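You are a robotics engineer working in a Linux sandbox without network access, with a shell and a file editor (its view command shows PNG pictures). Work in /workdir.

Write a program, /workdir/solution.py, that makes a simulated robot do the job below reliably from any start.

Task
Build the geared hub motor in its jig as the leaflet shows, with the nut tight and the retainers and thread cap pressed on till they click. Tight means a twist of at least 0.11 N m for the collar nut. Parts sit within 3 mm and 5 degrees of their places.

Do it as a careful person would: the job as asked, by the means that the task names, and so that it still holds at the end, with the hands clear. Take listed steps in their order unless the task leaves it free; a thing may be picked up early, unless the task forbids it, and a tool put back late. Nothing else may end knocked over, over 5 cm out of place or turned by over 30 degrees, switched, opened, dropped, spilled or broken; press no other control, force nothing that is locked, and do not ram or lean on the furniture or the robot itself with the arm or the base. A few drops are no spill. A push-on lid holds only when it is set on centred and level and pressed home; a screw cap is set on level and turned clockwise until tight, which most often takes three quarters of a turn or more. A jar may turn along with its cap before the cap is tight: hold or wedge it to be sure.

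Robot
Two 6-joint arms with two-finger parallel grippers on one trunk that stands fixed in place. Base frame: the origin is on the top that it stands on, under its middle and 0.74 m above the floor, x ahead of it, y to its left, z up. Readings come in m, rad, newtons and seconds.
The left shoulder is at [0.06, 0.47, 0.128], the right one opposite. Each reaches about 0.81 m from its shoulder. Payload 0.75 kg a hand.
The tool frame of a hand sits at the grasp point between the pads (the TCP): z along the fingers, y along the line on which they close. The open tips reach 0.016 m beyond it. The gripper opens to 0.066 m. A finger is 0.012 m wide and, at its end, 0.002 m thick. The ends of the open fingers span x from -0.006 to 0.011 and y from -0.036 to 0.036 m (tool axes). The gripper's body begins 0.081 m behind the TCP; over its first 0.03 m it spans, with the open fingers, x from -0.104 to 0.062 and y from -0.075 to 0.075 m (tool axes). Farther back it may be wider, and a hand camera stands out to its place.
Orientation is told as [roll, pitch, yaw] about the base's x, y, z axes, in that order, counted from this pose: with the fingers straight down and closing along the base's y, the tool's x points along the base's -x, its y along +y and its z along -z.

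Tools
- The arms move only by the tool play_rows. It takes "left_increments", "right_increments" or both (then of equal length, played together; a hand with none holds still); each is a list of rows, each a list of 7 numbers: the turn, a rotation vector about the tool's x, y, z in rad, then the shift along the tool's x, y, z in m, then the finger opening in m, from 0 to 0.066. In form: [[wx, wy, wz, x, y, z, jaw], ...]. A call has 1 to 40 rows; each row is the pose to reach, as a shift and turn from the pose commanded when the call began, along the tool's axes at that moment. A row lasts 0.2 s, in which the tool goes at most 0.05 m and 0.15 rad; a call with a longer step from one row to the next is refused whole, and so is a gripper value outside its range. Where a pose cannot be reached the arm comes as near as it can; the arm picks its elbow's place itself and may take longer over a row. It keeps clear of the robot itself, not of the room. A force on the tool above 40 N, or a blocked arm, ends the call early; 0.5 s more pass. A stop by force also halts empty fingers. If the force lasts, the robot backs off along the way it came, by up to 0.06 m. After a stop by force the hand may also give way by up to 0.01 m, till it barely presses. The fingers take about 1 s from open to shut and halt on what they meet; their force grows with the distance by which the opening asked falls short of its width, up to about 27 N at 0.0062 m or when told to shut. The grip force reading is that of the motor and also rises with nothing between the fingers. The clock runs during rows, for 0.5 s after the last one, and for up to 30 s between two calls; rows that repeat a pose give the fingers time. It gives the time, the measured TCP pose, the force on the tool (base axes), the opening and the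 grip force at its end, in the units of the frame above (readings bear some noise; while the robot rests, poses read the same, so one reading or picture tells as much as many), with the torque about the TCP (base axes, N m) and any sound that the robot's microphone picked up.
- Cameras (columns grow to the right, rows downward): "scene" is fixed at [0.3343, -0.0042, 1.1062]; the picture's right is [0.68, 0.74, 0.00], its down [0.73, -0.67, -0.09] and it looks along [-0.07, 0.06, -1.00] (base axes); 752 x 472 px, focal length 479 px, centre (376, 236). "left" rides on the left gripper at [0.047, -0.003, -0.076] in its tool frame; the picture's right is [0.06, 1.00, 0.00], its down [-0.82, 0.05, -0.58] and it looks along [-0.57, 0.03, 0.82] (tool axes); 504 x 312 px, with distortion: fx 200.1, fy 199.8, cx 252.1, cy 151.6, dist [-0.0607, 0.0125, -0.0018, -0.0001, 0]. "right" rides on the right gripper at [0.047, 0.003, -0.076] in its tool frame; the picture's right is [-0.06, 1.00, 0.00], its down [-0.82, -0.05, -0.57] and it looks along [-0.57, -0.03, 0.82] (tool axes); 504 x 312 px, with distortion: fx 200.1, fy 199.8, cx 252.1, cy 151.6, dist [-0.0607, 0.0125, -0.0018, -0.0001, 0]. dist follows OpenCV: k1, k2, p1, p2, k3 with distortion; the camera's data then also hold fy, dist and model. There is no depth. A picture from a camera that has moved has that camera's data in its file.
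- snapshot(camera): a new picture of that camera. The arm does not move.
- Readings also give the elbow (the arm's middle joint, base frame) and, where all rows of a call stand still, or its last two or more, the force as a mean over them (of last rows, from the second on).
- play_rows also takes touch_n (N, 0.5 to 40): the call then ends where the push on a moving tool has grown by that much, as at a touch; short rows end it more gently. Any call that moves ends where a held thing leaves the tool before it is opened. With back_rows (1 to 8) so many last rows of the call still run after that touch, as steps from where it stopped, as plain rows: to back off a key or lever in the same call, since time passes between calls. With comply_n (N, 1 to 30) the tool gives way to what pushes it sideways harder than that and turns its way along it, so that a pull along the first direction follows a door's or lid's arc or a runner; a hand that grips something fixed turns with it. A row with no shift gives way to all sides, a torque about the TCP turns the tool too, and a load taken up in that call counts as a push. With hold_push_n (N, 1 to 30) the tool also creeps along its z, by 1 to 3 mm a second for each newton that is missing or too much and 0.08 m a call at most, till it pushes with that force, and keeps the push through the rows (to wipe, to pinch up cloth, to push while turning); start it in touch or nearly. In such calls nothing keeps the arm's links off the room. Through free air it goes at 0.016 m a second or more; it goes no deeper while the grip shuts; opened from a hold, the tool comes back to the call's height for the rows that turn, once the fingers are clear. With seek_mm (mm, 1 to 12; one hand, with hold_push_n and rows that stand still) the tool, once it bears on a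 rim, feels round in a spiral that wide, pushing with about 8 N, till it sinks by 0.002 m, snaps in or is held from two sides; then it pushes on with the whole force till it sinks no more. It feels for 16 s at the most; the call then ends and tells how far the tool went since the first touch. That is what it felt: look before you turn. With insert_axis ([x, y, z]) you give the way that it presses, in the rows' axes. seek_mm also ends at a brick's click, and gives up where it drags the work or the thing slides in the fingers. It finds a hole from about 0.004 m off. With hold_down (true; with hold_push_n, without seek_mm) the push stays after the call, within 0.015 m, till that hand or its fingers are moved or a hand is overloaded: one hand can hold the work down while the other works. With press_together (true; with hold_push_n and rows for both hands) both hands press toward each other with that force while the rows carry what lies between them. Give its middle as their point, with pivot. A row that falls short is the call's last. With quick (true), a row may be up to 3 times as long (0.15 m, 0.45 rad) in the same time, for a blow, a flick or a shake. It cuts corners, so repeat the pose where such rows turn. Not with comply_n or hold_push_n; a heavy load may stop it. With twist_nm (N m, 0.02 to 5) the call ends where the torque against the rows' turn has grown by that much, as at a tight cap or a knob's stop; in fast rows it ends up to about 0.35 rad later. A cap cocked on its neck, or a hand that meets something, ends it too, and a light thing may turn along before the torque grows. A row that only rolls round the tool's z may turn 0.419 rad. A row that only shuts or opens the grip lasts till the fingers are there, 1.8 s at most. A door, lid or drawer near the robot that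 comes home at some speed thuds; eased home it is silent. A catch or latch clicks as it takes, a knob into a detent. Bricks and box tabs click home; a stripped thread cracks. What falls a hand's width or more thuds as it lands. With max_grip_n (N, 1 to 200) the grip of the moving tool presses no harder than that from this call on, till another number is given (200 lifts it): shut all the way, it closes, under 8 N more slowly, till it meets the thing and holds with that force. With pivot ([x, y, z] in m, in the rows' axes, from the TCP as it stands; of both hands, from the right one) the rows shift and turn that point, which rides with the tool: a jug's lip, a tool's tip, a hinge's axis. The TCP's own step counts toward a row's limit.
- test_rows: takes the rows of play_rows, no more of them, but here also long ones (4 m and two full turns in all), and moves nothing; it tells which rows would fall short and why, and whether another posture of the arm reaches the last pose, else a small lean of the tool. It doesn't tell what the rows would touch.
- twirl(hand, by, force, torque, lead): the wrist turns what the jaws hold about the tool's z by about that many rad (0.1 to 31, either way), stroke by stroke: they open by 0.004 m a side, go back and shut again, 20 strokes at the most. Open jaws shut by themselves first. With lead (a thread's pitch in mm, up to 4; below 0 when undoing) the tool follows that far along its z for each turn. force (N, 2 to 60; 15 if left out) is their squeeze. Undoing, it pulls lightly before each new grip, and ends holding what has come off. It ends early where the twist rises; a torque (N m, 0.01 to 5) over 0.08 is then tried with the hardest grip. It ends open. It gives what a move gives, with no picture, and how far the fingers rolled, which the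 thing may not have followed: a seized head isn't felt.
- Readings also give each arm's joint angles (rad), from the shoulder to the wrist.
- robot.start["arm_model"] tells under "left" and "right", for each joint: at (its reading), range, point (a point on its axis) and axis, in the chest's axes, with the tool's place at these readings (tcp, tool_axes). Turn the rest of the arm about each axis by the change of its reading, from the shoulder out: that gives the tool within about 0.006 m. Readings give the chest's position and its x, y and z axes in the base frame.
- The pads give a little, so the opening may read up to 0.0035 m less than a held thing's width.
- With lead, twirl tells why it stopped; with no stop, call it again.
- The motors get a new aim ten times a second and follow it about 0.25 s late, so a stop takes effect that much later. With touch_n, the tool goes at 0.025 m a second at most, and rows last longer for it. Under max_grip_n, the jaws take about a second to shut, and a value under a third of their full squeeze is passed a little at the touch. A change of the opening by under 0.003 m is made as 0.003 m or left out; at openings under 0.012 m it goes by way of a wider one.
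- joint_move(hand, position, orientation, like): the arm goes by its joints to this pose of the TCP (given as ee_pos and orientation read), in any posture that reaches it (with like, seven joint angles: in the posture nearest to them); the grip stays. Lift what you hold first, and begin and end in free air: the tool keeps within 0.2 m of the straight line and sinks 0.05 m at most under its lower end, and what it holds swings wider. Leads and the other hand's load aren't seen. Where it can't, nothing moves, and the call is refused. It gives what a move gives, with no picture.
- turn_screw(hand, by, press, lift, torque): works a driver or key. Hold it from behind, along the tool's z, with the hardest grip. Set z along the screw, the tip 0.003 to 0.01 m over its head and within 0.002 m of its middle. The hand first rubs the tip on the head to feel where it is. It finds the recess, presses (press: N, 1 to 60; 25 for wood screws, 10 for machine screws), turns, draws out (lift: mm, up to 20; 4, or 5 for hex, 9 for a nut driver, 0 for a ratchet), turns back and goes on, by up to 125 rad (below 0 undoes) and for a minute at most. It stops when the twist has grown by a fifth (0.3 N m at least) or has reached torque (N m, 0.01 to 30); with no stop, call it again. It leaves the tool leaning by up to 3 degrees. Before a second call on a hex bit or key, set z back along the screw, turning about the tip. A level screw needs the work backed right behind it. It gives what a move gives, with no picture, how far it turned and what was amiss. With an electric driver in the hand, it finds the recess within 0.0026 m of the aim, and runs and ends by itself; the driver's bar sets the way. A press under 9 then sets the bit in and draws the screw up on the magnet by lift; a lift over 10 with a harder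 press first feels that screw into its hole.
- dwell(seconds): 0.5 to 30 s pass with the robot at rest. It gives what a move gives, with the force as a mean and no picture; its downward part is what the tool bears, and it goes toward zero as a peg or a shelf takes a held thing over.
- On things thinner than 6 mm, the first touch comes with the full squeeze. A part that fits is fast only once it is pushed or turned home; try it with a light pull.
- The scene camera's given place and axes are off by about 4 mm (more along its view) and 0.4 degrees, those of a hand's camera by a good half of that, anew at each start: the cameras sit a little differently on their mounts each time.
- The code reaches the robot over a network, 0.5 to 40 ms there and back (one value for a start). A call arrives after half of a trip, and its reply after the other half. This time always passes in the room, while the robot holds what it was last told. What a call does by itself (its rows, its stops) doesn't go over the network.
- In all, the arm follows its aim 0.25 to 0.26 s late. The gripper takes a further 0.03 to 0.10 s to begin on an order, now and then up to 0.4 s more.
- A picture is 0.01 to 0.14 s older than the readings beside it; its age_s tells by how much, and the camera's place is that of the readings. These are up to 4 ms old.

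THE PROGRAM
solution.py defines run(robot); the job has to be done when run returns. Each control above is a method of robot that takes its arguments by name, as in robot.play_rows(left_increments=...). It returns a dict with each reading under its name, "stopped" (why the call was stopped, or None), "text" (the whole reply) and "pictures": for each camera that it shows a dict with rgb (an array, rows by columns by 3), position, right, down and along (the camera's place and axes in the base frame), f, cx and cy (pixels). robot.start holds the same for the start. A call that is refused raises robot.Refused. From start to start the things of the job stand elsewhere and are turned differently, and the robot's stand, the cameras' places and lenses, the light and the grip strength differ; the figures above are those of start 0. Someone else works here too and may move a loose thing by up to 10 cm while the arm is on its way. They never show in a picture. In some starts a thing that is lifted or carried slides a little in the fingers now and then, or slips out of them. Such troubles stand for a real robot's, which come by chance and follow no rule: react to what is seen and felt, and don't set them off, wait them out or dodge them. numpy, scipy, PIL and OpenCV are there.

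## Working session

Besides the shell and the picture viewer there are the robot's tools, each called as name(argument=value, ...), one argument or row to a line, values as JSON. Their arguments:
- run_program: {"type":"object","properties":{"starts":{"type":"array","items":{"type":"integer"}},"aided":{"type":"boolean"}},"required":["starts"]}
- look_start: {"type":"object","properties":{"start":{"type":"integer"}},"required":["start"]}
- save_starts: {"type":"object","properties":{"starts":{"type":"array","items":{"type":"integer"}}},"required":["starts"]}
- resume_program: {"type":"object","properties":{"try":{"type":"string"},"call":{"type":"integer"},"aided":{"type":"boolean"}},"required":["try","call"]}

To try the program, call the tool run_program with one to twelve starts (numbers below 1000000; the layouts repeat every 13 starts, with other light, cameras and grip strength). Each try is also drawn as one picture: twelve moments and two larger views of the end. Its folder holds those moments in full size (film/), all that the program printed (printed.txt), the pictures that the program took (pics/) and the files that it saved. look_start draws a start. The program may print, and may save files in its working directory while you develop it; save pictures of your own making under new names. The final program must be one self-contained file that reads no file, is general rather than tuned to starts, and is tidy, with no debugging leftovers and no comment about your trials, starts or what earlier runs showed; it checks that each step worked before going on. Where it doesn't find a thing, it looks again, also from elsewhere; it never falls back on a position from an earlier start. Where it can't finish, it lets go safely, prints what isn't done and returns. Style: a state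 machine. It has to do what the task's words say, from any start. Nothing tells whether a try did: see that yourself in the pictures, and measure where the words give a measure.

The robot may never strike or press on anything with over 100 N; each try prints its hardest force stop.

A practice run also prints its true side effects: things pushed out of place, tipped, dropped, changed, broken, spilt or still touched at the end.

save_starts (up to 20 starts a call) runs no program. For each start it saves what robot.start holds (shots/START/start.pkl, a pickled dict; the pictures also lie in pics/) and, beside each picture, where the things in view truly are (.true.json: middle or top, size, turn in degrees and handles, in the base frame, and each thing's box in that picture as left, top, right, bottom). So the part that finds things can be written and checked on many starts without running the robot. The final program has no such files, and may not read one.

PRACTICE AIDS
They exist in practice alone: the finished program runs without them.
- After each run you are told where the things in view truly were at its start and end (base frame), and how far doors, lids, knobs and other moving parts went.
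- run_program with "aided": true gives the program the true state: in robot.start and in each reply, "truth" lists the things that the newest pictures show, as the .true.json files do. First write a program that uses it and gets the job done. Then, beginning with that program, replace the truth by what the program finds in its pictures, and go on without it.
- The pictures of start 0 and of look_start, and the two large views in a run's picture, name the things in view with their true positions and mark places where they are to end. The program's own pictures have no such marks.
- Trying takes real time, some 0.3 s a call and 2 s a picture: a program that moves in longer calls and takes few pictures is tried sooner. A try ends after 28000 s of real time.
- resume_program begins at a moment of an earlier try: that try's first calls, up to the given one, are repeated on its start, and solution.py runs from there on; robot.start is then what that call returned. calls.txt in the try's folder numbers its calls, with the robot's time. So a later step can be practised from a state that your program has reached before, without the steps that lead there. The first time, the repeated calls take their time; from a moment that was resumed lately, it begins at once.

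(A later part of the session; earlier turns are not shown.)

View /workdir/v/a.png

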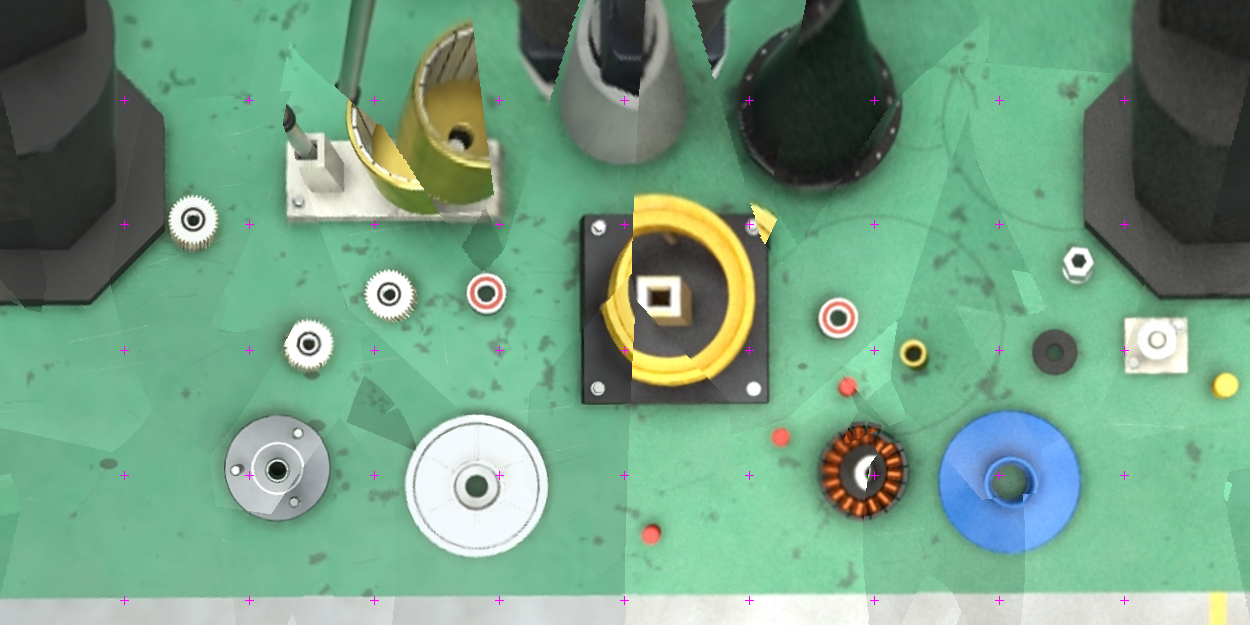

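```bash
cd /workdir; ls -la . src exp v | head -100
```

```text
.:
total 144
drwxr-xr-x  9 agent agent  4096 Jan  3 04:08 .
drwxr-xr-x 22 root  root   4096 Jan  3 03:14 ..
-rw-r--r--  1 agent agent   357 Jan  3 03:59 build.py
-rw-r--r--  1 agent agent  1053 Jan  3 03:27 cam.py
-rw-r--r--  1 agent agent   918 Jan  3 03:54 dev.py
-rw-r--r--  1 agent agent  1988 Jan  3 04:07 devlib.py
drwxr-xr-x  2 agent agent  4096 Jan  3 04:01 exp
-rw-r--r--  1 agent agent  2062 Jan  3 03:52 fing.py
-rw-r--r--  1 agent agent  1638 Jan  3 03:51 fing2.py
-rw-r--r--  1 agent agent  3083 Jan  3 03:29 fit1.py
-rw-r--r--  1 agent agent  1496 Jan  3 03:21 kin.py
-rw-r--r--  1 agent agent  1962 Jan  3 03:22 lib0.py
drwxr-xr-x  2 agent agent  4096 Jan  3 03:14 pics
-rw-r--r--  1 agent agent  1167 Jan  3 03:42 prof.py
-rw-r--r--  1 agent agent  2276 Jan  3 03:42 prof2.py
-rw-r--r--  1 agent agent  1877 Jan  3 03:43 prof3.py
-rw-r--r--  1 agent agent  1332 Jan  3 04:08 refine.py
drwxr-xr-x 15 agent agent  4096 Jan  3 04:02 runs
-rw-r--r--  1 agent agent  5011 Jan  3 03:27 sfm.py
drwxr-xr-x 15 agent agent  4096 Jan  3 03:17 shots
-rw-r--r--  1 agent agent 28094 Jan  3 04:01 solution.py
drwxr-xr-x  2 agent agent  4096 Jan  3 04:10 src
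drwxr-xr-x  3 agent agent  4096 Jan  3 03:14 start0
-rw-r--r--  1 agent agent   744 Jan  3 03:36 t1.py
-rw-r--r--  1 agent agent  1463 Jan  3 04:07 t2.py
-rw-r--r--  1 agent agent   972 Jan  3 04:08 t3.py
-rw-r--r--  1 agent agent  1483 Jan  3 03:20 tools.py
drwxr-xr-x  2 agent agent  4096 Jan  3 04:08 v

exp:
total 24
drwxr-xr-x 2 agent agent 4096 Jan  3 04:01 .
drwxr-xr-x 9 agent agent 4096 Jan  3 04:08 ..
-rw-r--r-- 1 agent agent 1285 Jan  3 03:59 common.py
-rw-r--r-- 1 agent agent 2351 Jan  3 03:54 e1.py
-rw-r--r-- 1 agent agent  616 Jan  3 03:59 e2.py
-rw-r--r-- 1 agent agent  531 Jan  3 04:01 e3.py

src:
total 60
drwxr-xr-x 2 agent agent  4096 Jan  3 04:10 .
drwxr-xr-x 9 agent agent  4096 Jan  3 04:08 ..
-rw-r--r-- 1 agent agent  5040 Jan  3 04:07 10_geometry.py
-rw-r--r-- 1 agent agent 10266 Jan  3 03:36 20_model.py
-rw-r--r-- 1 agent agent  6714 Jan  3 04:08 30_edges.py
-rw-r--r-- 1 agent agent  5555 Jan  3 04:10 35_shapes.py
-rw-r--r-- 1 agent agent  2869 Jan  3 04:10 40_space.py
-rw-r--r-- 1 agent agent  9410 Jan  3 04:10 50_arm.py

v:
total 247092
drwxr-xr-x 2 agent agent     4096 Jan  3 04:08 .
drwxr-xr-x 9 agent agent     4096 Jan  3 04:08 ..
-rw-r--r-- 1 agent agent   973019 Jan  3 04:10 a.png
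-rw-r--r-- 1 agent agent  1021288 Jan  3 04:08 b.png
-rw-r--r-- 1 agent agent 35053986 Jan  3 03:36 cal0.pkl
-rw-r--r-- 1 agent agent 34370561 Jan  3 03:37 cal11.pkl
-rw-r--r-- 1 agent agent 34208166 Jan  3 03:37 cal4.pkl
-rw-r--r-- 1 agent agent      874 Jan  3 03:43 centres.pkl
-rw-r--r-- 1 agent agent      908 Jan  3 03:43 centres2.pkl
-rw-r--r-- 1 agent agent  1152000 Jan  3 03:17 o0.png
-rw-r--r-- 1 agent agent  1082281 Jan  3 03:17 o1.png
-rw-r--r-- 1 agent agent  1005882 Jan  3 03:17 o10.png
-rw-r--r-- 1 agent agent  1120714 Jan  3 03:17 o11.png
-rw-r--r-- 1 agent agent  1033539 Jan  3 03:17 o12.png
-rw-r--r-- 1 agent agent  1145311 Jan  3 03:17 o2.png
-rw-r--r-- 1 agent agent  1130643 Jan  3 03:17 o3.png
-rw-r--r-- 1 agent agent  1079106 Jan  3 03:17 o4.png
-rw-r--r-- 1 agent agent  1149898 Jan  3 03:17 o5.png
-rw-r--r-- 1 agent agent  1251206 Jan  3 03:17 o6.png
-rw-r--r-- 1 agent agent  1142792 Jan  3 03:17 o7.png
-rw-r--r-- 1 agent agent  1083667 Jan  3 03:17 o8.png
-rw-r--r-- 1 agent agent  1294763 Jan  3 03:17 o9.png
-rw-r--r-- 1 agent agent  4889566 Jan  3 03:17 oall.png
-rw-r--r-- 1 agent agent 33184527 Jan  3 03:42 partviews.pkl
-rw-r--r-- 1 agent agent 43094466 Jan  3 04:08 pv2.pkl
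-rw-r--r-- 1 agent agent 30436272 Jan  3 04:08 pv3.pkl
-rw-r--r-- 1 agent agent  2555437 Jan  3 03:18 s10.png
-rw-r--r-- 1 agent agent  2483276 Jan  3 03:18 s11.png
-rw-r--r-- 1 agent agent  2523932 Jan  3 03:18 s2.png
-rw-r--r-- 1 agent agent  1962758 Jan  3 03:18 s8.png
-rw-r--r-- 1 agent agent 11511140 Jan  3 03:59 survey0.pkl
```

```bash
cd /workdir; cat src/10_geometry.py src/20_model.py
```

```text
import copy

import cv2
import numpy as np
from scipy.spatial.transform import Rotation

MM = 1e-3
DEG = np.pi / 180
UP = np.array([0.0, 0.0, 1.0])
HANDS = ("left", "right")
JOINTS = [0, 1, 3, 4, 5, 6]
FINGERS_DOWN = np.diag([-1.0, 1.0, -1.0])


# ---------------------------------------------------------------- geometry

def turn(vector):
    """Rotation matrix of a rotation vector."""
    return cv2.Rodrigues(np.asarray(vector, float).reshape(3, 1))[0]


def turn_of(matrix):
    """Rotation vector of a rotation matrix."""
    return Rotation.from_matrix(matrix).as_rotvec()


def unit(vector):
    return vector / np.linalg.norm(vector, axis=-1, keepdims=True)


def wrap(angle, period=2 * np.pi):
    return (angle + period / 2) % period - period / 2


def heading(angle):
    return np.array([np.cos(angle), np.sin(angle), 0.0])


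def at_height(point, z):
    return np.array([point[0], point[1], z])


def attitude(azimuth, lean=0.0):
    """Tool axes with the camera facing azimuth; a positive lean tips the fingers that way."""
    return turn(UP * azimuth) @ turn([0, -lean, 0]) @ FINGERS_DOWN


class Pose:
    """A rigid frame: origin p, axes in the columns of R."""

    def __init__(self, p=(0, 0, 0), R=None):
        self.p = np.array(p, float)
        self.R = np.eye(3) if R is None else np.array(R, float)

    def __matmul__(self, other):
        return Pose(self.p + self.R @ other.p, self.R @ other.R)

    def inverse(self):
        return Pose(-self.R.T @ self.p, self.R.T)

    def apply(self, points):
        return np.asarray(points) @ self.R.T + self.p

    def local(self, points):
        return (np.asarray(points) - self.p) @ self.R

    def moved(self, step):
        """Shifted by step[:3] and turned about its origin by step[3:], in the outer axes."""
        return Pose(self.p + step[:3], turn(step[3:6]) @ self.R if len(step) > 3 else self.R)

    def minus(self, other):
        """The step that takes the other pose to this one."""
        return np.r_[self.p - other.p, turn_of(self.R @ other.R.T)]


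def slopes(function, size, step=1e-5):
    """Value and Jacobian of a vector function at zero."""
    value = function(np.zeros(size))
    return value, np.stack([(function(e * step) - value) / step for e in np.eye(size)], -1)


class View:
    """A picture with its lens and the camera's pose (axes: right, down, along)."""

    def __init__(self, picture):
        self.rgb = np.ascontiguousarray(picture["rgb"])
        self.focal = np.array([picture["f"], picture.get("fy", picture["f"])])
        self.centre = np.array([picture["cx"], picture["cy"]])
        self.dist = np.array(picture.get("dist", np.zeros(5)), float)
        left, _, right = np.linalg.svd(np.array([picture[k] for k in ("right", "down", "along")]).T)
        self.read = Pose(picture["position"], left @ right)
        self.pose = self.read
        self.blurred = None
        self.covered = np.zeros(self.rgb.shape[:2], np.uint8)

    def smooth(self):
        if self.blurred is None:
            self.blurred = cv2.GaussianBlur(self.rgb.astype(np.float32), (0, 0), 0.6)
        return self.blurred

    def bend(self, x, y):
        k1, k2, p1, p2, k3 = self.dist.tolist()
        r2 = np.minimum(x * x + y * y, 3.0)
        gain = 1 + r2 * (k1 + r2 * (k2 + r2 * k3))
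        return (x * gain + 2 * p1 * x * y + p2 * (r2 + 2 * x * x),
                y * gain + p1 * (r2 + 2 * y * y) + 2 * p2 * x * y)

    def pixels(self, points):
        local = self.pose.local(points)
        depth = np.maximum(local[..., 2], 1e-4)
        return np.stack(self.bend(local[..., 0] / depth, local[..., 1] / depth), -1) * self.focal + self.centre

    def rays(self, pixels):
        """Directions of pixels in the camera's own axes, with unit depth."""
        seen = (np.asarray(pixels, float) - self.centre) / self.focal
        flat = seen.copy()
        for _ in range(10):
            flat += seen - np.stack(self.bend(flat[..., 0], flat[..., 1]), -1)
        return np.concatenate([flat, np.ones_like(flat[..., :1])], -1)

    def on_level(self, pixels, z):
        rays = self.rays(pixels) @ self.pose.R.T
        return self.pose.p + rays * ((z - self.pose.p[2]) / rays[..., 2:])

    def sees(self, points, margin=3):
        """Which of the points lie in the picture and clear of the fingers."""
        pixels = np.rint(self.pixels(points)).astype(int)
        inside = np.clip(pixels, margin, np.array(self.covered.shape[::-1]) - 1 - margin)
        return (pixels == inside).all(-1) & (self.covered[inside[..., 1], inside[..., 0]] == 0)


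def sample(image, pixels, mode=cv2.INTER_LINEAR):
    """Image values at an array of pixel positions."""
    grid = np.asarray(pixels, np.float32)
    flat = grid.reshape(-1, grid.shape[-2], 2)
    return cv2.remap(image, flat, None, mode).reshape(grid.shape[:-1] + image.shape[2:])


def level_grid(low, high, pitch, z):
    xs, ys = np.arange(low[0], high[0], pitch), np.arange(low[1], high[1], pitch)
    return np.stack(np.broadcast_arrays(xs[:, None], ys[None], z), -1)


# ---------------------------------------------------------------- arm model and self-calibration

CAMERA_ON_HAND = np.array([0.047, 0.0, -0.076])
LINK_MASSES = (0.8, 0.32, 0.4, 0.12, 0.55)
ERROR_SPREAD = np.r_[np.array([0.6, 0.6, 0.6, 3, 3, 4]) * DEG,   # joint offsets
                     np.array([0.08, 0.15, 0.3]) * DEG,          # bending per N m
                     [2 * MM] * 3, [0.3 * DEG] * 2,              # place of the arm's foot
                     [1 * MM] * 2,                               # link lengths
                     [4 * MM] * 3, [0.3 * DEG] * 3]              # camera mount
READING_NOISE = np.r_[[0.2 * MM] * 3, [0.05 * DEG] * 3]
FEATURE_NOISE = 0.6 / 200
MAP_PITCH = 0.8 * MM
BENCH_LOW, BENCH_HIGH = np.array([-0.10, -0.56]), np.array([0.43, 0.56])


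class ArmModel:
    """Kinematics of one arm, and the errors that lie between its readings and its true pose."""

    def __init__(self, start, hand):
        model = start["arm_model"][hand]
        chest = np.array(start["chest position"])
        left, _, right = np.linalg.svd(np.array(model["tool_axes"]).T)
        self.home = np.array(model["at"])[JOINTS]
        self.limits = np.array(model["range"])[JOINTS]
        self.points = np.array(model["point"])[JOINTS] + chest
        self.axes = unit(np.array(model["axis"])[JOINTS])
        self.tool = Pose(np.array(model["tcp"]) + chest, left @ right)
        self.errors = np.zeros(len(ERROR_SPREAD))
        self.certainty = np.diag(ERROR_SPREAD ** -2.0)
        self.mount = Pose(CAMERA_ON_HAND)
        self.fingers = Pose()

    def chain(self, q):
        """Tool pose, joint points and joint axes."""
        frame, points, axes = Pose(), [], []
        for point, axis, angle in zip(self.points, self.axes, q - self.home):
            points.append(frame.apply(point))
            axes.append(frame.R @ axis)
            R = turn(axis * angle)
            frame = frame @ Pose(point - R @ point, R)
        return frame @ self.tool, np.array(points), np.array(axes)

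    def forward(self, q):
        return self.chain(q)[0]

    def jacobian(self, q, point=None):
        tool, points, axes = self.chain(q)
        return np.vstack([np.cross(axes, (tool.p if point is None else point) - points).T, axes.T])

    def solve(self, goal, q, forward=None):
        """Joint angles near q that give the goal, and the distance that remains."""
        q = np.array(q, float)
        for _ in range(50):
            gap = goal.minus((forward or self.forward)(q))
            if np.abs(gap).max() < 2e-6:
                break
            J = self.jacobian(q)
            step = np.linalg.solve(J.T @ J + 1e-6 * np.eye(6), J.T @ gap)
            q += step * min(1.0, 0.3 / np.abs(step).max())
        return q, np.abs(gap).max()

    def true_tool(self, q, errors=None):
        e = self.errors if errors is None else errors
        tool, points, axes = self.chain(q)
        centres = np.vstack([(points[1:5] + points[2:6]) / 2, tool.apply([-0.012, 0, -0.09])])
        weights = -9.81 * np.outer(LINK_MASSES, UP)
        bent = q + e[:6]
        for joint, give in zip((1, 2, 4), e[6:9]):
            bent[joint] += give * np.cross(centres - points[joint], weights)[joint - 1:].sum(0) @ axes[joint]
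        tool, points, _ = self.chain(bent)
        tool.p += e[14] * unit(points[2] - points[1]) + e[15] * unit(points[4] - points[2])
        tip = turn([e[12], e[13], 0])
        return Pose(points[0] - tip @ points[0] + e[9:12], tip) @ tool

    def true_camera(self, q, errors=None):
        e = self.errors if errors is None else errors
        return self.true_tool(q, e) @ self.mount.moved(e[16:22])

    def true_hand(self, q):
        """True pose of the grasp point between the finger pads."""
        return self.true_camera(q) @ self.fingers


def bench_mask(rgb):
    """Pixels that show the green bench top."""
    red, green, blue = cv2.split(cv2.GaussianBlur(rgb, (0, 0), 1).astype(np.float32) + 1)
    mask = ((green > 1.1 * red) & (green > 1.03 * blue) & (green > 60)).astype(np.uint8)
    return cv2.erode(cv2.morphologyEx(mask, cv2.MORPH_CLOSE, np.ones((3, 3))), np.ones((7, 7)))


def bench_features(view):
    """Stains on the bench top: their rays in the view and their descriptors seen from above."""
    foot = view.pose.p[:2]
    reach = min(0.36, 2.0 * view.pose.p[2])
    low, high = np.maximum(foot - reach, BENCH_LOW), np.minimum(foot + reach, BENCH_HIGH)
    grid = level_grid(low, high, MAP_PITCH, 0.0).astype(np.float32)
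    pixels = view.pixels(grid)
    shade = sample(np.log(view.rgb[..., 1].astype(np.float32) + 5), pixels, cv2.INTER_CUBIC)
    mask = sample(bench_mask(view.rgb), pixels, cv2.INTER_NEAREST)
    mask = (mask * (np.linalg.norm(grid[..., :2] - foot, axis=-1) < reach)).astype(np.float32)
    ground = cv2.GaussianBlur(shade * mask, (0, 0), 10) / (cv2.GaussianBlur(mask, (0, 0), 10) + 1e-4)
    image = np.clip(128 + 400 * cv2.GaussianBlur((shade - ground) * mask, (0, 0), 1.2), 0, 255).astype(np.uint8)
    sift = cv2.SIFT_create(contrastThreshold=0.02)
    found = {k.pt: k for k in sift.detect(image, cv2.erode(mask.astype(np.uint8), np.ones((7, 7)))) if k.size < 18}
    keys = sorted(found.values(), key=lambda k: -k.response)[:350]
    if not keys:
        return np.zeros((0, 3)), np.zeros((0, 128), np.float32)
    for key in keys:
        key.angle = 0
    keys, descriptors = sift.compute(image, keys)
    flat = low + (np.array([k.pt[::-1] for k in keys]) - 0.25) * MAP_PITCH
    local = view.pose.local(np.c_[flat, np.zeros(len(flat))])
    return local / local[:, 2:], descriptors


def on_bench(pose, rays):
    rays = rays @ pose.R.T
    return pose.p - rays * (pose.p[2] / rays[:, 2:])


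def match_features(a, b, radius):
    """Index pairs of the stains that two views share."""
    if min(len(a.stains), len(b.stains)) < 8:
        return [], []
    here, there = (on_bench(v.pose, v.stains)[:, :2] for v in (a, b))
    unlike = (a.looks ** 2).sum(1)[:, None] + (b.looks ** 2).sum(1) - 2 * a.looks @ b.looks.T
    unlike[np.linalg.norm(here[:, None] - there, axis=-1) > radius] = np.inf
    best = unlike.argmin(1)
    i = np.flatnonzero((unlike.argmin(0)[best] == np.arange(len(best))) & (unlike.min(1) < 230 ** 2))
    if len(i) < 9:
        return [], []
    _, inliers = cv2.findHomography(here[i] / MM, there[best[i]] / MM, cv2.RANSAC, 1.2)
    i = i[inliers[:, 0] > 0] if inliers is not None and inliers.sum() >= 9 else i[:0]
    return i, best[i]


class BenchMap:
    """The bench top's stains; views that share them give true camera poses and the arms' errors."""

    def __init__(self, models):
        self.models = models
        self.views = []

    def calibrate(self, views):
        """Adjust all survey views and both arm models together."""
        for radius in (0.06, 0.004):
            for view in views:
                view.stains, view.looks = bench_features(view)
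            links = [(a, b, *match_features(a, b, radius)) for n, a in enumerate(views) for b in views[:n]]
            links = [link for link in links if len(link[2])]
            result = self.adjust(views, links, (8, 8, 4, 2, 1, 1, 1), keep=radius < 0.01)
        self.views = list(views)
        return result

    def locate(self, view):
        """Refine a new view's pose on the map, and the model of its arm with it."""
        view.stains, view.looks = bench_features(view)
        links = [(old, view, *match_features(old, view, 0.006)) for old in self.views]
        links = sorted((link for link in links if len(link[2])), key=lambda link: -len(link[2]))[:4]
        return self.adjust([view], links, (3, 1, 1), keep=True) if links else (0, 0.0)

    def adjust(self, views, links, scales, keep):
        hands = sorted({view.hand for view in views})
        count = len(ERROR_SPREAD)
        slots = {id(view): np.arange(6) + 6 * n for n, view in enumerate(views)}
        slots.update({hand: np.arange(count) + 6 * len(views) + count * n for n, hand in enumerate(hands)})
        size = 6 * len(views) + count * len(hands)
        errors = {hand: self.models[hand].errors.copy() for hand in hands}
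        misses = np.zeros(0)
        for scale in scales:
            normal, pull, misses = np.zeros((size, size)), np.zeros(size), [np.zeros(0)]

            def add(index, J, value, weight):
                normal[np.ix_(index, index)] += J.T @ (J * weight[:, None])
                pull[index] -= J.T @ (weight * value)

            for hand in hands:
                model = self.models[hand]
                normal[np.ix_(slots[hand], slots[hand])] += model.certainty
                pull[slots[hand]] -= model.certainty @ (errors[hand] - model.errors)
            for view in views:
                model, e = self.models[view.hand], errors[view.hand]
                gap, J = slopes(lambda d: view.pose.minus(model.true_camera(view.q, e + d)), count)
                add(np.r_[slots[id(view)], slots[view.hand]], np.c_[np.eye(6), J], gap, READING_NOISE ** -2.0)
            for a, b, i, j in links:
                def transfer(d):
                    seen = b.pose.moved(d[6:]).local(on_bench(a.pose.moved(d[:6]), a.stains[i]))
                    return (seen[:, :2] / seen[:, 2:] - b.stains[j, :2]).ravel()

                gap, J = slopes(transfer, 12)
                miss = np.linalg.norm(gap.reshape(-1, 2), axis=1) / FEATURE_NOISE
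                weight = np.repeat(FEATURE_NOISE ** -2 / (1 + (miss / scale) ** 2), 2)
                misses.append(miss)
                if id(a) in slots:
                    add(np.r_[slots[id(a)], slots[id(b)]], J, gap, weight)
                else:
                    add(slots[id(b)], J[:, 6:], gap, weight)
            step = np.linalg.solve(normal, pull)
            for view in views:
                view.pose = view.pose.moved(step[slots[id(view)]])
            for hand in hands:
                errors[hand] += step[slots[hand]]
        if keep:
            spread = np.linalg.inv(normal)
            for hand in hands:
                self.models[hand].errors = errors[hand]
                self.models[hand].certainty = np.linalg.inv(spread[np.ix_(slots[hand], slots[hand])])
        misses = np.concatenate(misses)
        return len(misses), np.median(misses) if len(misses) else 0.0
```

```bash
cd /workdir; cat src/30_edges.py src/35_shapes.py
```

```text
# ---------------------------------------------------------------- fitting outlines to pictures

EDGE_STEP = 0.25
EDGE_NOISE = 0.35


class Outline:
    """Points on a body's edges, their tangents, and the change of colour towards the tangent's right."""

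    def __init__(self, points, tangents, contrasts):
        self.points = np.asarray(points, float)
        self.tangents = np.broadcast_to(tangents, self.points.shape)
        self.contrasts = np.broadcast_to(contrasts, self.points.shape)

    def only(self, keep):
        return Outline(self.points[keep], self.tangents[keep], self.contrasts[keep])

    @staticmethod
    def join(outlines):
        return Outline(*(np.vstack([getattr(o, name) for o in outlines])
                         for name in ("points", "tangents", "contrasts")))

    def project(self, view, pose):
        """Pixels and unit normals in a view."""
        pixels = view.pixels(pose.apply(self.points))
        along = unit(view.pixels(pose.apply(self.points + 1e-5 * self.tangents)) - pixels + 1e-12)
        return pixels, np.c_[-along[:, 1], along[:, 0]]


def segment(start, end, count, contrast):
    start, end = np.asarray(start, float), np.asarray(end, float)
    return Outline(np.linspace(start, end, count), unit(end - start), contrast)


def edge_strengths(view, pixels, normals, contrasts, reach):
    """Offsets along the normals and the strength of the expected edge at each; no contrast means any edge."""
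    offsets = np.arange(-reach - 0.75, reach + 0.76, EDGE_STEP)
    lines = pixels[:, None] + offsets[:, None] * normals[:, None]
    aside = 0.8 * np.c_[normals[:, 1], -normals[:, 0]][:, None]
    colours = sum(sample(view.smooth(), lines + k * aside, cv2.INTER_CUBIC) for k in (-1, 0, 1)) / 3
    change = colours[:, 4:] - colours[:, :-4]
    expected = (change * contrasts[:, None]).sum(-1)
    return offsets[2:-2], np.where(contrasts.any(-1)[:, None], expected, np.linalg.norm(change, axis=-1) / 3 ** 0.5)


def find_edges(view, pixels, normals, contrasts, reach):
    """The best edge near each pixel and a weight for it."""
    offsets, strength = edge_strengths(view, pixels, normals, contrasts, reach)
    middle = strength[:, 1:-1]
    peaks = (middle >= strength[:, :-2]) & (middle > strength[:, 2:])
    merit = peaks * np.maximum(middle, 0) * np.exp(-0.7 * (offsets[1:-1] / reach) ** 2)
    rows, best = np.arange(len(pixels)), merit.argmax(1) + 1
    before, peak, after = (strength[rows, best + k] for k in (-1, 0, 1))
    shift = offsets[best] + EDGE_STEP * np.clip(0.5 * (before - after) / (before - 2 * peak + after - 1e-9), -1, 1)
    weight = (merit.max(1) > 0) * np.clip((peak - 3) / 9, 0, 1)
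    return pixels + shift[:, None] * normals, weight


class Fit:
    """A body's pose fitted to edges. The columns of freedom are its likely steps away from the guess."""

    def __init__(self, views, outline_of, guess, freedom, reaches=(3, 2, 1.5, 1.5)):
        amounts = np.zeros(freedom.shape[1])
        self.support, self.count = 0.0, 0
        for reach in reaches:
            pose = guess.moved(freedom @ amounts)
            seen = []
            for view in views:
                outline = outline_of(view, pose)
                if len(outline.points):
                    pixels, normals = outline.project(view, pose)
                    seen.append((view, outline.points, normals,
                                 *find_edges(view, pixels, normals, outline.contrasts, reach)))
            if not seen:
                break
            weight = np.concatenate([entry[4] for entry in seen])

            def misses(step):
                trial = guess.moved(freedom @ (amounts + step))
                return np.concatenate([((view.pixels(trial.apply(points)) - found) * normals).sum(1)
                                       for view, points, normals, found, _ in seen])

            miss, J = slopes(misses, len(amounts), 1e-3)
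            step = np.zeros(len(amounts))
            for scale in np.geomspace(reach, 0.3 * reach, 5):
                trust = weight / (1 + ((miss + J @ step) / scale) ** 2) ** 2 / EDGE_NOISE ** 2 / 4
                normal = J.T @ (J * trust[:, None]) + np.eye(len(amounts))
                step = -np.linalg.solve(normal, J.T @ (trust * miss) + amounts)
            amounts = amounts + step
            self.count = len(miss)
            self.support = np.mean(weight * (np.abs(miss + J @ step) < 0.6))
        self.pose = guess.moved(freedom @ amounts)


def freedom(shift, twist=(0, 0, 0), axes=np.eye(3), lever=(0, 0, 0)):
    """Likely shifts along and turns about the given axes, as steps of a pose that lies a lever off the pivot."""
    steps = np.kron(np.eye(2), axes) * np.r_[shift, twist]
    steps[:3] += np.cross(steps[3:].T, lever).T
    return steps[:, steps.any(0)]


FINGER_EDGES = np.array([[[14.22, 12.04, -8], [9.89, 3.34, 13]],
                         [[7, 0, 15.9], [1.5, 0, 15.7]],
                         [[-1.34, 0.23, 13], [-13.44, 3.57, -20]]]) * MM


FINGER_BLOCKS = np.array([[[9.3, 0, 16], [9.3, 2.2, 16], [0, 0, 16], [0, 2.2, 16],
                           [20, 5, -40], [20, 24, -40], [-22, 5, -42], [-22, 24, -42]],
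                          [[24, 6, -37], [24, 25, -37], [27, 7, -50], [27, 26, -50],
                           [18, 7, -68], [18, 27, -68], [-24, 6, -56], [-24, 26, -56]]]) * MM


def cover_fingers(view, hand, width):
    """Mark the pixels that the fingers hide."""
    for block in FINGER_BLOCKS:
        for side in (-1, 1):
            corners = (block + [0, width / 2, 0]) * [1, side, 1]
            points = np.linspace(corners[:, None], corners, 8).reshape(-1, 3)
            pixels = np.clip(view.pixels(hand.apply(points)), -900, 1400)
            cv2.fillConvexPoly(view.covered, cv2.convexHull(np.int32(np.rint(pixels))), 1)
    view.covered = cv2.dilate(view.covered, np.ones((5, 5), np.uint8))


def finger_outline(width):
    edges = []
    for side in (-1, 1):
        for ends, count in zip(FINGER_EDGES, (20, 8, 24)):
            start, end = ((ends + [0, width / 2, 0]) * [1, side, 1])[::side]
            edges.append(segment(start, end, count, [0, 1, 0]))
    return Outline.join(edges)


def find_fingers(views, mount, width):
    """The hand's pose in its camera's axes, from the open fingers' outline in the mean of some views."""
    mean = copy.copy(views[0])
    mean.rgb, mean.blurred = np.mean([view.rgb for view in views], 0), None
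    mean.pose = Pose(CAMERA_ON_HAND + [0, mount.p[1], 0], mount.R)
    outline = finger_outline(width)
    fit = Fit([mean], lambda view, pose: outline, Pose(), freedom([3 * MM] * 3, [0.3 * DEG] * 3), (14, 7, 3, 1.5, 1.5))
    return mean.pose.inverse() @ fit.pose, fit.support


# ---------------------------------------------------------------- the parts' shapes (mm, from the middle of the underside)

ANY = np.zeros(3)
LIGHT = np.array([1, 1, 1]) / 3
PALE = np.array([0.6, 0, 0.4])
RED = np.array([0.7, -0.5, -0.2])
YELLOW = np.array([0.6, 0.1, -0.7])
BLUE = np.array([-0.2, -0.5, 0.7])


def circle(radius, z, inside, centre=(0, 0)):
    """A level circle; inside is the colour that grows across it towards its middle."""
    angles = np.linspace(0, 2 * np.pi, 24 if radius < 8.1 else 48 if radius < 25 else 90, endpoint=False)
    out = np.c_[np.cos(angles), np.sin(angles), 0 * angles]
    return Outline((radius * out + [*centre, z]) * MM, np.cross(UP, out), -inside)


def polygon(sides, across, z, inside):
    """A level regular polygon with one flat facing x."""
    corners = [heading((2 * n - 1) * np.pi / sides) * across / 2 / np.cos(np.pi / sides) + UP * z
               for n in range(sides + 1)]
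    return Outline.join([segment((0.85 * a + 0.15 * b) * MM, (0.15 * a + 0.85 * b) * MM, 7, -inside)
                         for a, b in zip(corners, corners[1:])])


class Shape:
    """Tubes (bore, radius, bottom, top) that make up a body, its edges, and flanks that show as a silhouette."""

    def __init__(self, tubes, edges, flanks=()):
        self.tubes = np.array(tubes, float) * MM
        self.edges, self.flanks = Outline.join(edges), flanks
        self.radius, self.height = self.tubes[:, 1].max(), self.tubes[:, 3].max()

    def hides(self, points, eye):
        """Which of the points lie behind the body; all in the body's own axes."""
        steps = np.geomspace(0.7 * MM, 2 * self.radius + self.height, 60)[:, None, None]
        way = points + steps * unit(eye - points)
        r, z = np.linalg.norm(way[..., :2], axis=-1)[..., None], way[..., 2:]
        bore, radius, bottom, top = (self.tubes + np.array([1, -1, 1, -1]) * 0.2 * MM).T
        return ((r > bore) & (r < radius) & (z > bottom) & (z < top)).any((0, 2))

    def outline(self, view, pose):
        eye = pose.local(view.pose.p)
        pieces = [self.edges]
        for radius, bottom, top, inside, *centre in self.flanks:
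            middle = np.array([*(centre or (0, 0)), 0]) * MM
            gap = (eye - middle)[:2]
            if np.linalg.norm(gap) > 2 * radius * MM:
                for side in (-1, 1):
                    foot = middle + radius * MM * heading(
                        np.arctan2(gap[1], gap[0]) + side * np.arccos(radius * MM / np.linalg.norm(gap)))
                    ends = [foot + UP * bottom * MM, foot + UP * top * MM][::side]
                    pieces.append(segment(*ends, int(np.clip((top - bottom) / 1.5, 4, 30)), -inside))
        outline = Outline.join(pieces)
        outline = outline.only(view.sees(pose.apply(outline.points)))
        return outline.only(~self.hides(outline.points, eye))


PIN_CIRCLE, PIN_TOP = 31.0, 30.0
PINS = [PIN_CIRCLE * heading(n * 120 * DEG)[:2] for n in range(3)]

SHAPES = {
    "jig": Shape([(48, 65.4, 32, 40), (57.4, 65.4, 40, 44), (0, 13.5, 8, 37.5)],
                 [circle(48, 39.9, -YELLOW), circle(48, 32, -YELLOW), circle(65.4, 43.6, YELLOW), circle(65.4, 32.2, YELLOW),
                  polygon(4, 27.1, 37.5, LIGHT), polygon(4, 14.9, 37.5, -LIGHT)]),
    "drive cover": Shape([(9, 57, 0, 5), (9, 50.8, 5, 9.8), (16.1, 20.5, 9.8, 18)],
                         [circle(57, 4.5, PALE), circle(50.8, 9.6, ANY), circle(9, 9.8, -PALE), circle(20.5, 17.7, ANY)]),
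    "bearing": Shape([(6.2, 16, 0, 10)],
                     [circle(9.2, 10, -RED), circle(12.8, 10, RED), circle(15.7, 9.8, PALE)]),
    "carrier": Shape([(6.1, 42, 0, 10), (6.1, 8, 10, 38)],
                     [circle(41.7, 9.8, PALE), circle(18.8, 10, -LIGHT), circle(20.2, 10, LIGHT), circle(6.3, 37.8, -LIGHT)]
                     + [circle(3.3, PIN_TOP, LIGHT, pin) for pin in PINS]),
    "gear": Shape([(4, 17, 0, 12)],
                  [circle(7.2, 12, LIGHT), circle(9.4, 12, -LIGHT), circle(4.3, 11.7, -LIGHT), circle(16.6, 12, PALE)]),
    "retainer": Shape([(0, 7, 0, 9)],
                      [circle(6.9, 8.5, RED), circle(6.9, 0.4, RED)], [(7, 1, 8, RED)]),
    "bell": Shape([(8.8, 45, 22, 26.5), (38.7, 45, 26.5, 51)],
                  [circle(44.8, 50.6, YELLOW), circle(8.8, 26.5, -YELLOW), circle(38.7, 26.5, YELLOW), circle(44.8, 22.3, YELLOW)]),
    "stator": Shape([(6.1, 37.5, 2, 20), (6.1, 13, 0, 38)],
                    [circle(12.3, 38, LIGHT), circle(6.5, 37.8, -LIGHT), circle(37.4, 20, -LIGHT), circle(37.4, 2, -LIGHT)]),
    "shell": Shape([(52, 57, 0, 91), (57, 67, 79, 82), (57, 67, 9, 12)],
                   [circle(67, 82, -LIGHT), circle(67, 9, -LIGHT), circle(57, 90.7, ANY), circle(52.3, 90.7, ANY), circle(52, 0, LIGHT)]),
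    "top cover": Shape([(13.7, 57, 0, 6), (16, 21, 6, 16)],
                       [circle(56.8, 5.7, BLUE), circle(20.8, 15.8, ANY), circle(13.7, 5.8, -BLUE)]),
    "seal": Shape([(6, 18, 0, 9)],
                  [circle(17.9, 8.6, -LIGHT), circle(17.9, 0.3, -LIGHT), circle(6.2, 8.6, ANY)], [(18, 1, 8, -LIGHT)]),
    "spacer": Shape([(6.2, 10, 0, 14)],
                    [circle(9.8, 13.8, YELLOW), circle(6.5, 13.6, -YELLOW)], [(10, 1, 12, YELLOW)]),
    "washer": Shape([(6.9, 15, 0, 4)],
                    [circle(14.8, 3.8, ANY), circle(7, 3.9, -LIGHT)]),
    "nut": Shape([(5.5, 9.5, 0, 12)],
                 [polygon(6, 19, 12, PALE), polygon(6, 11, 12, -PALE)]),
    "cap": Shape([(0, 9, 0, 14)],
                 [circle(8.9, 13.4, YELLOW), circle(8.9, 0.4, YELLOW)], [(9, 1, 13, YELLOW)]),
}
```

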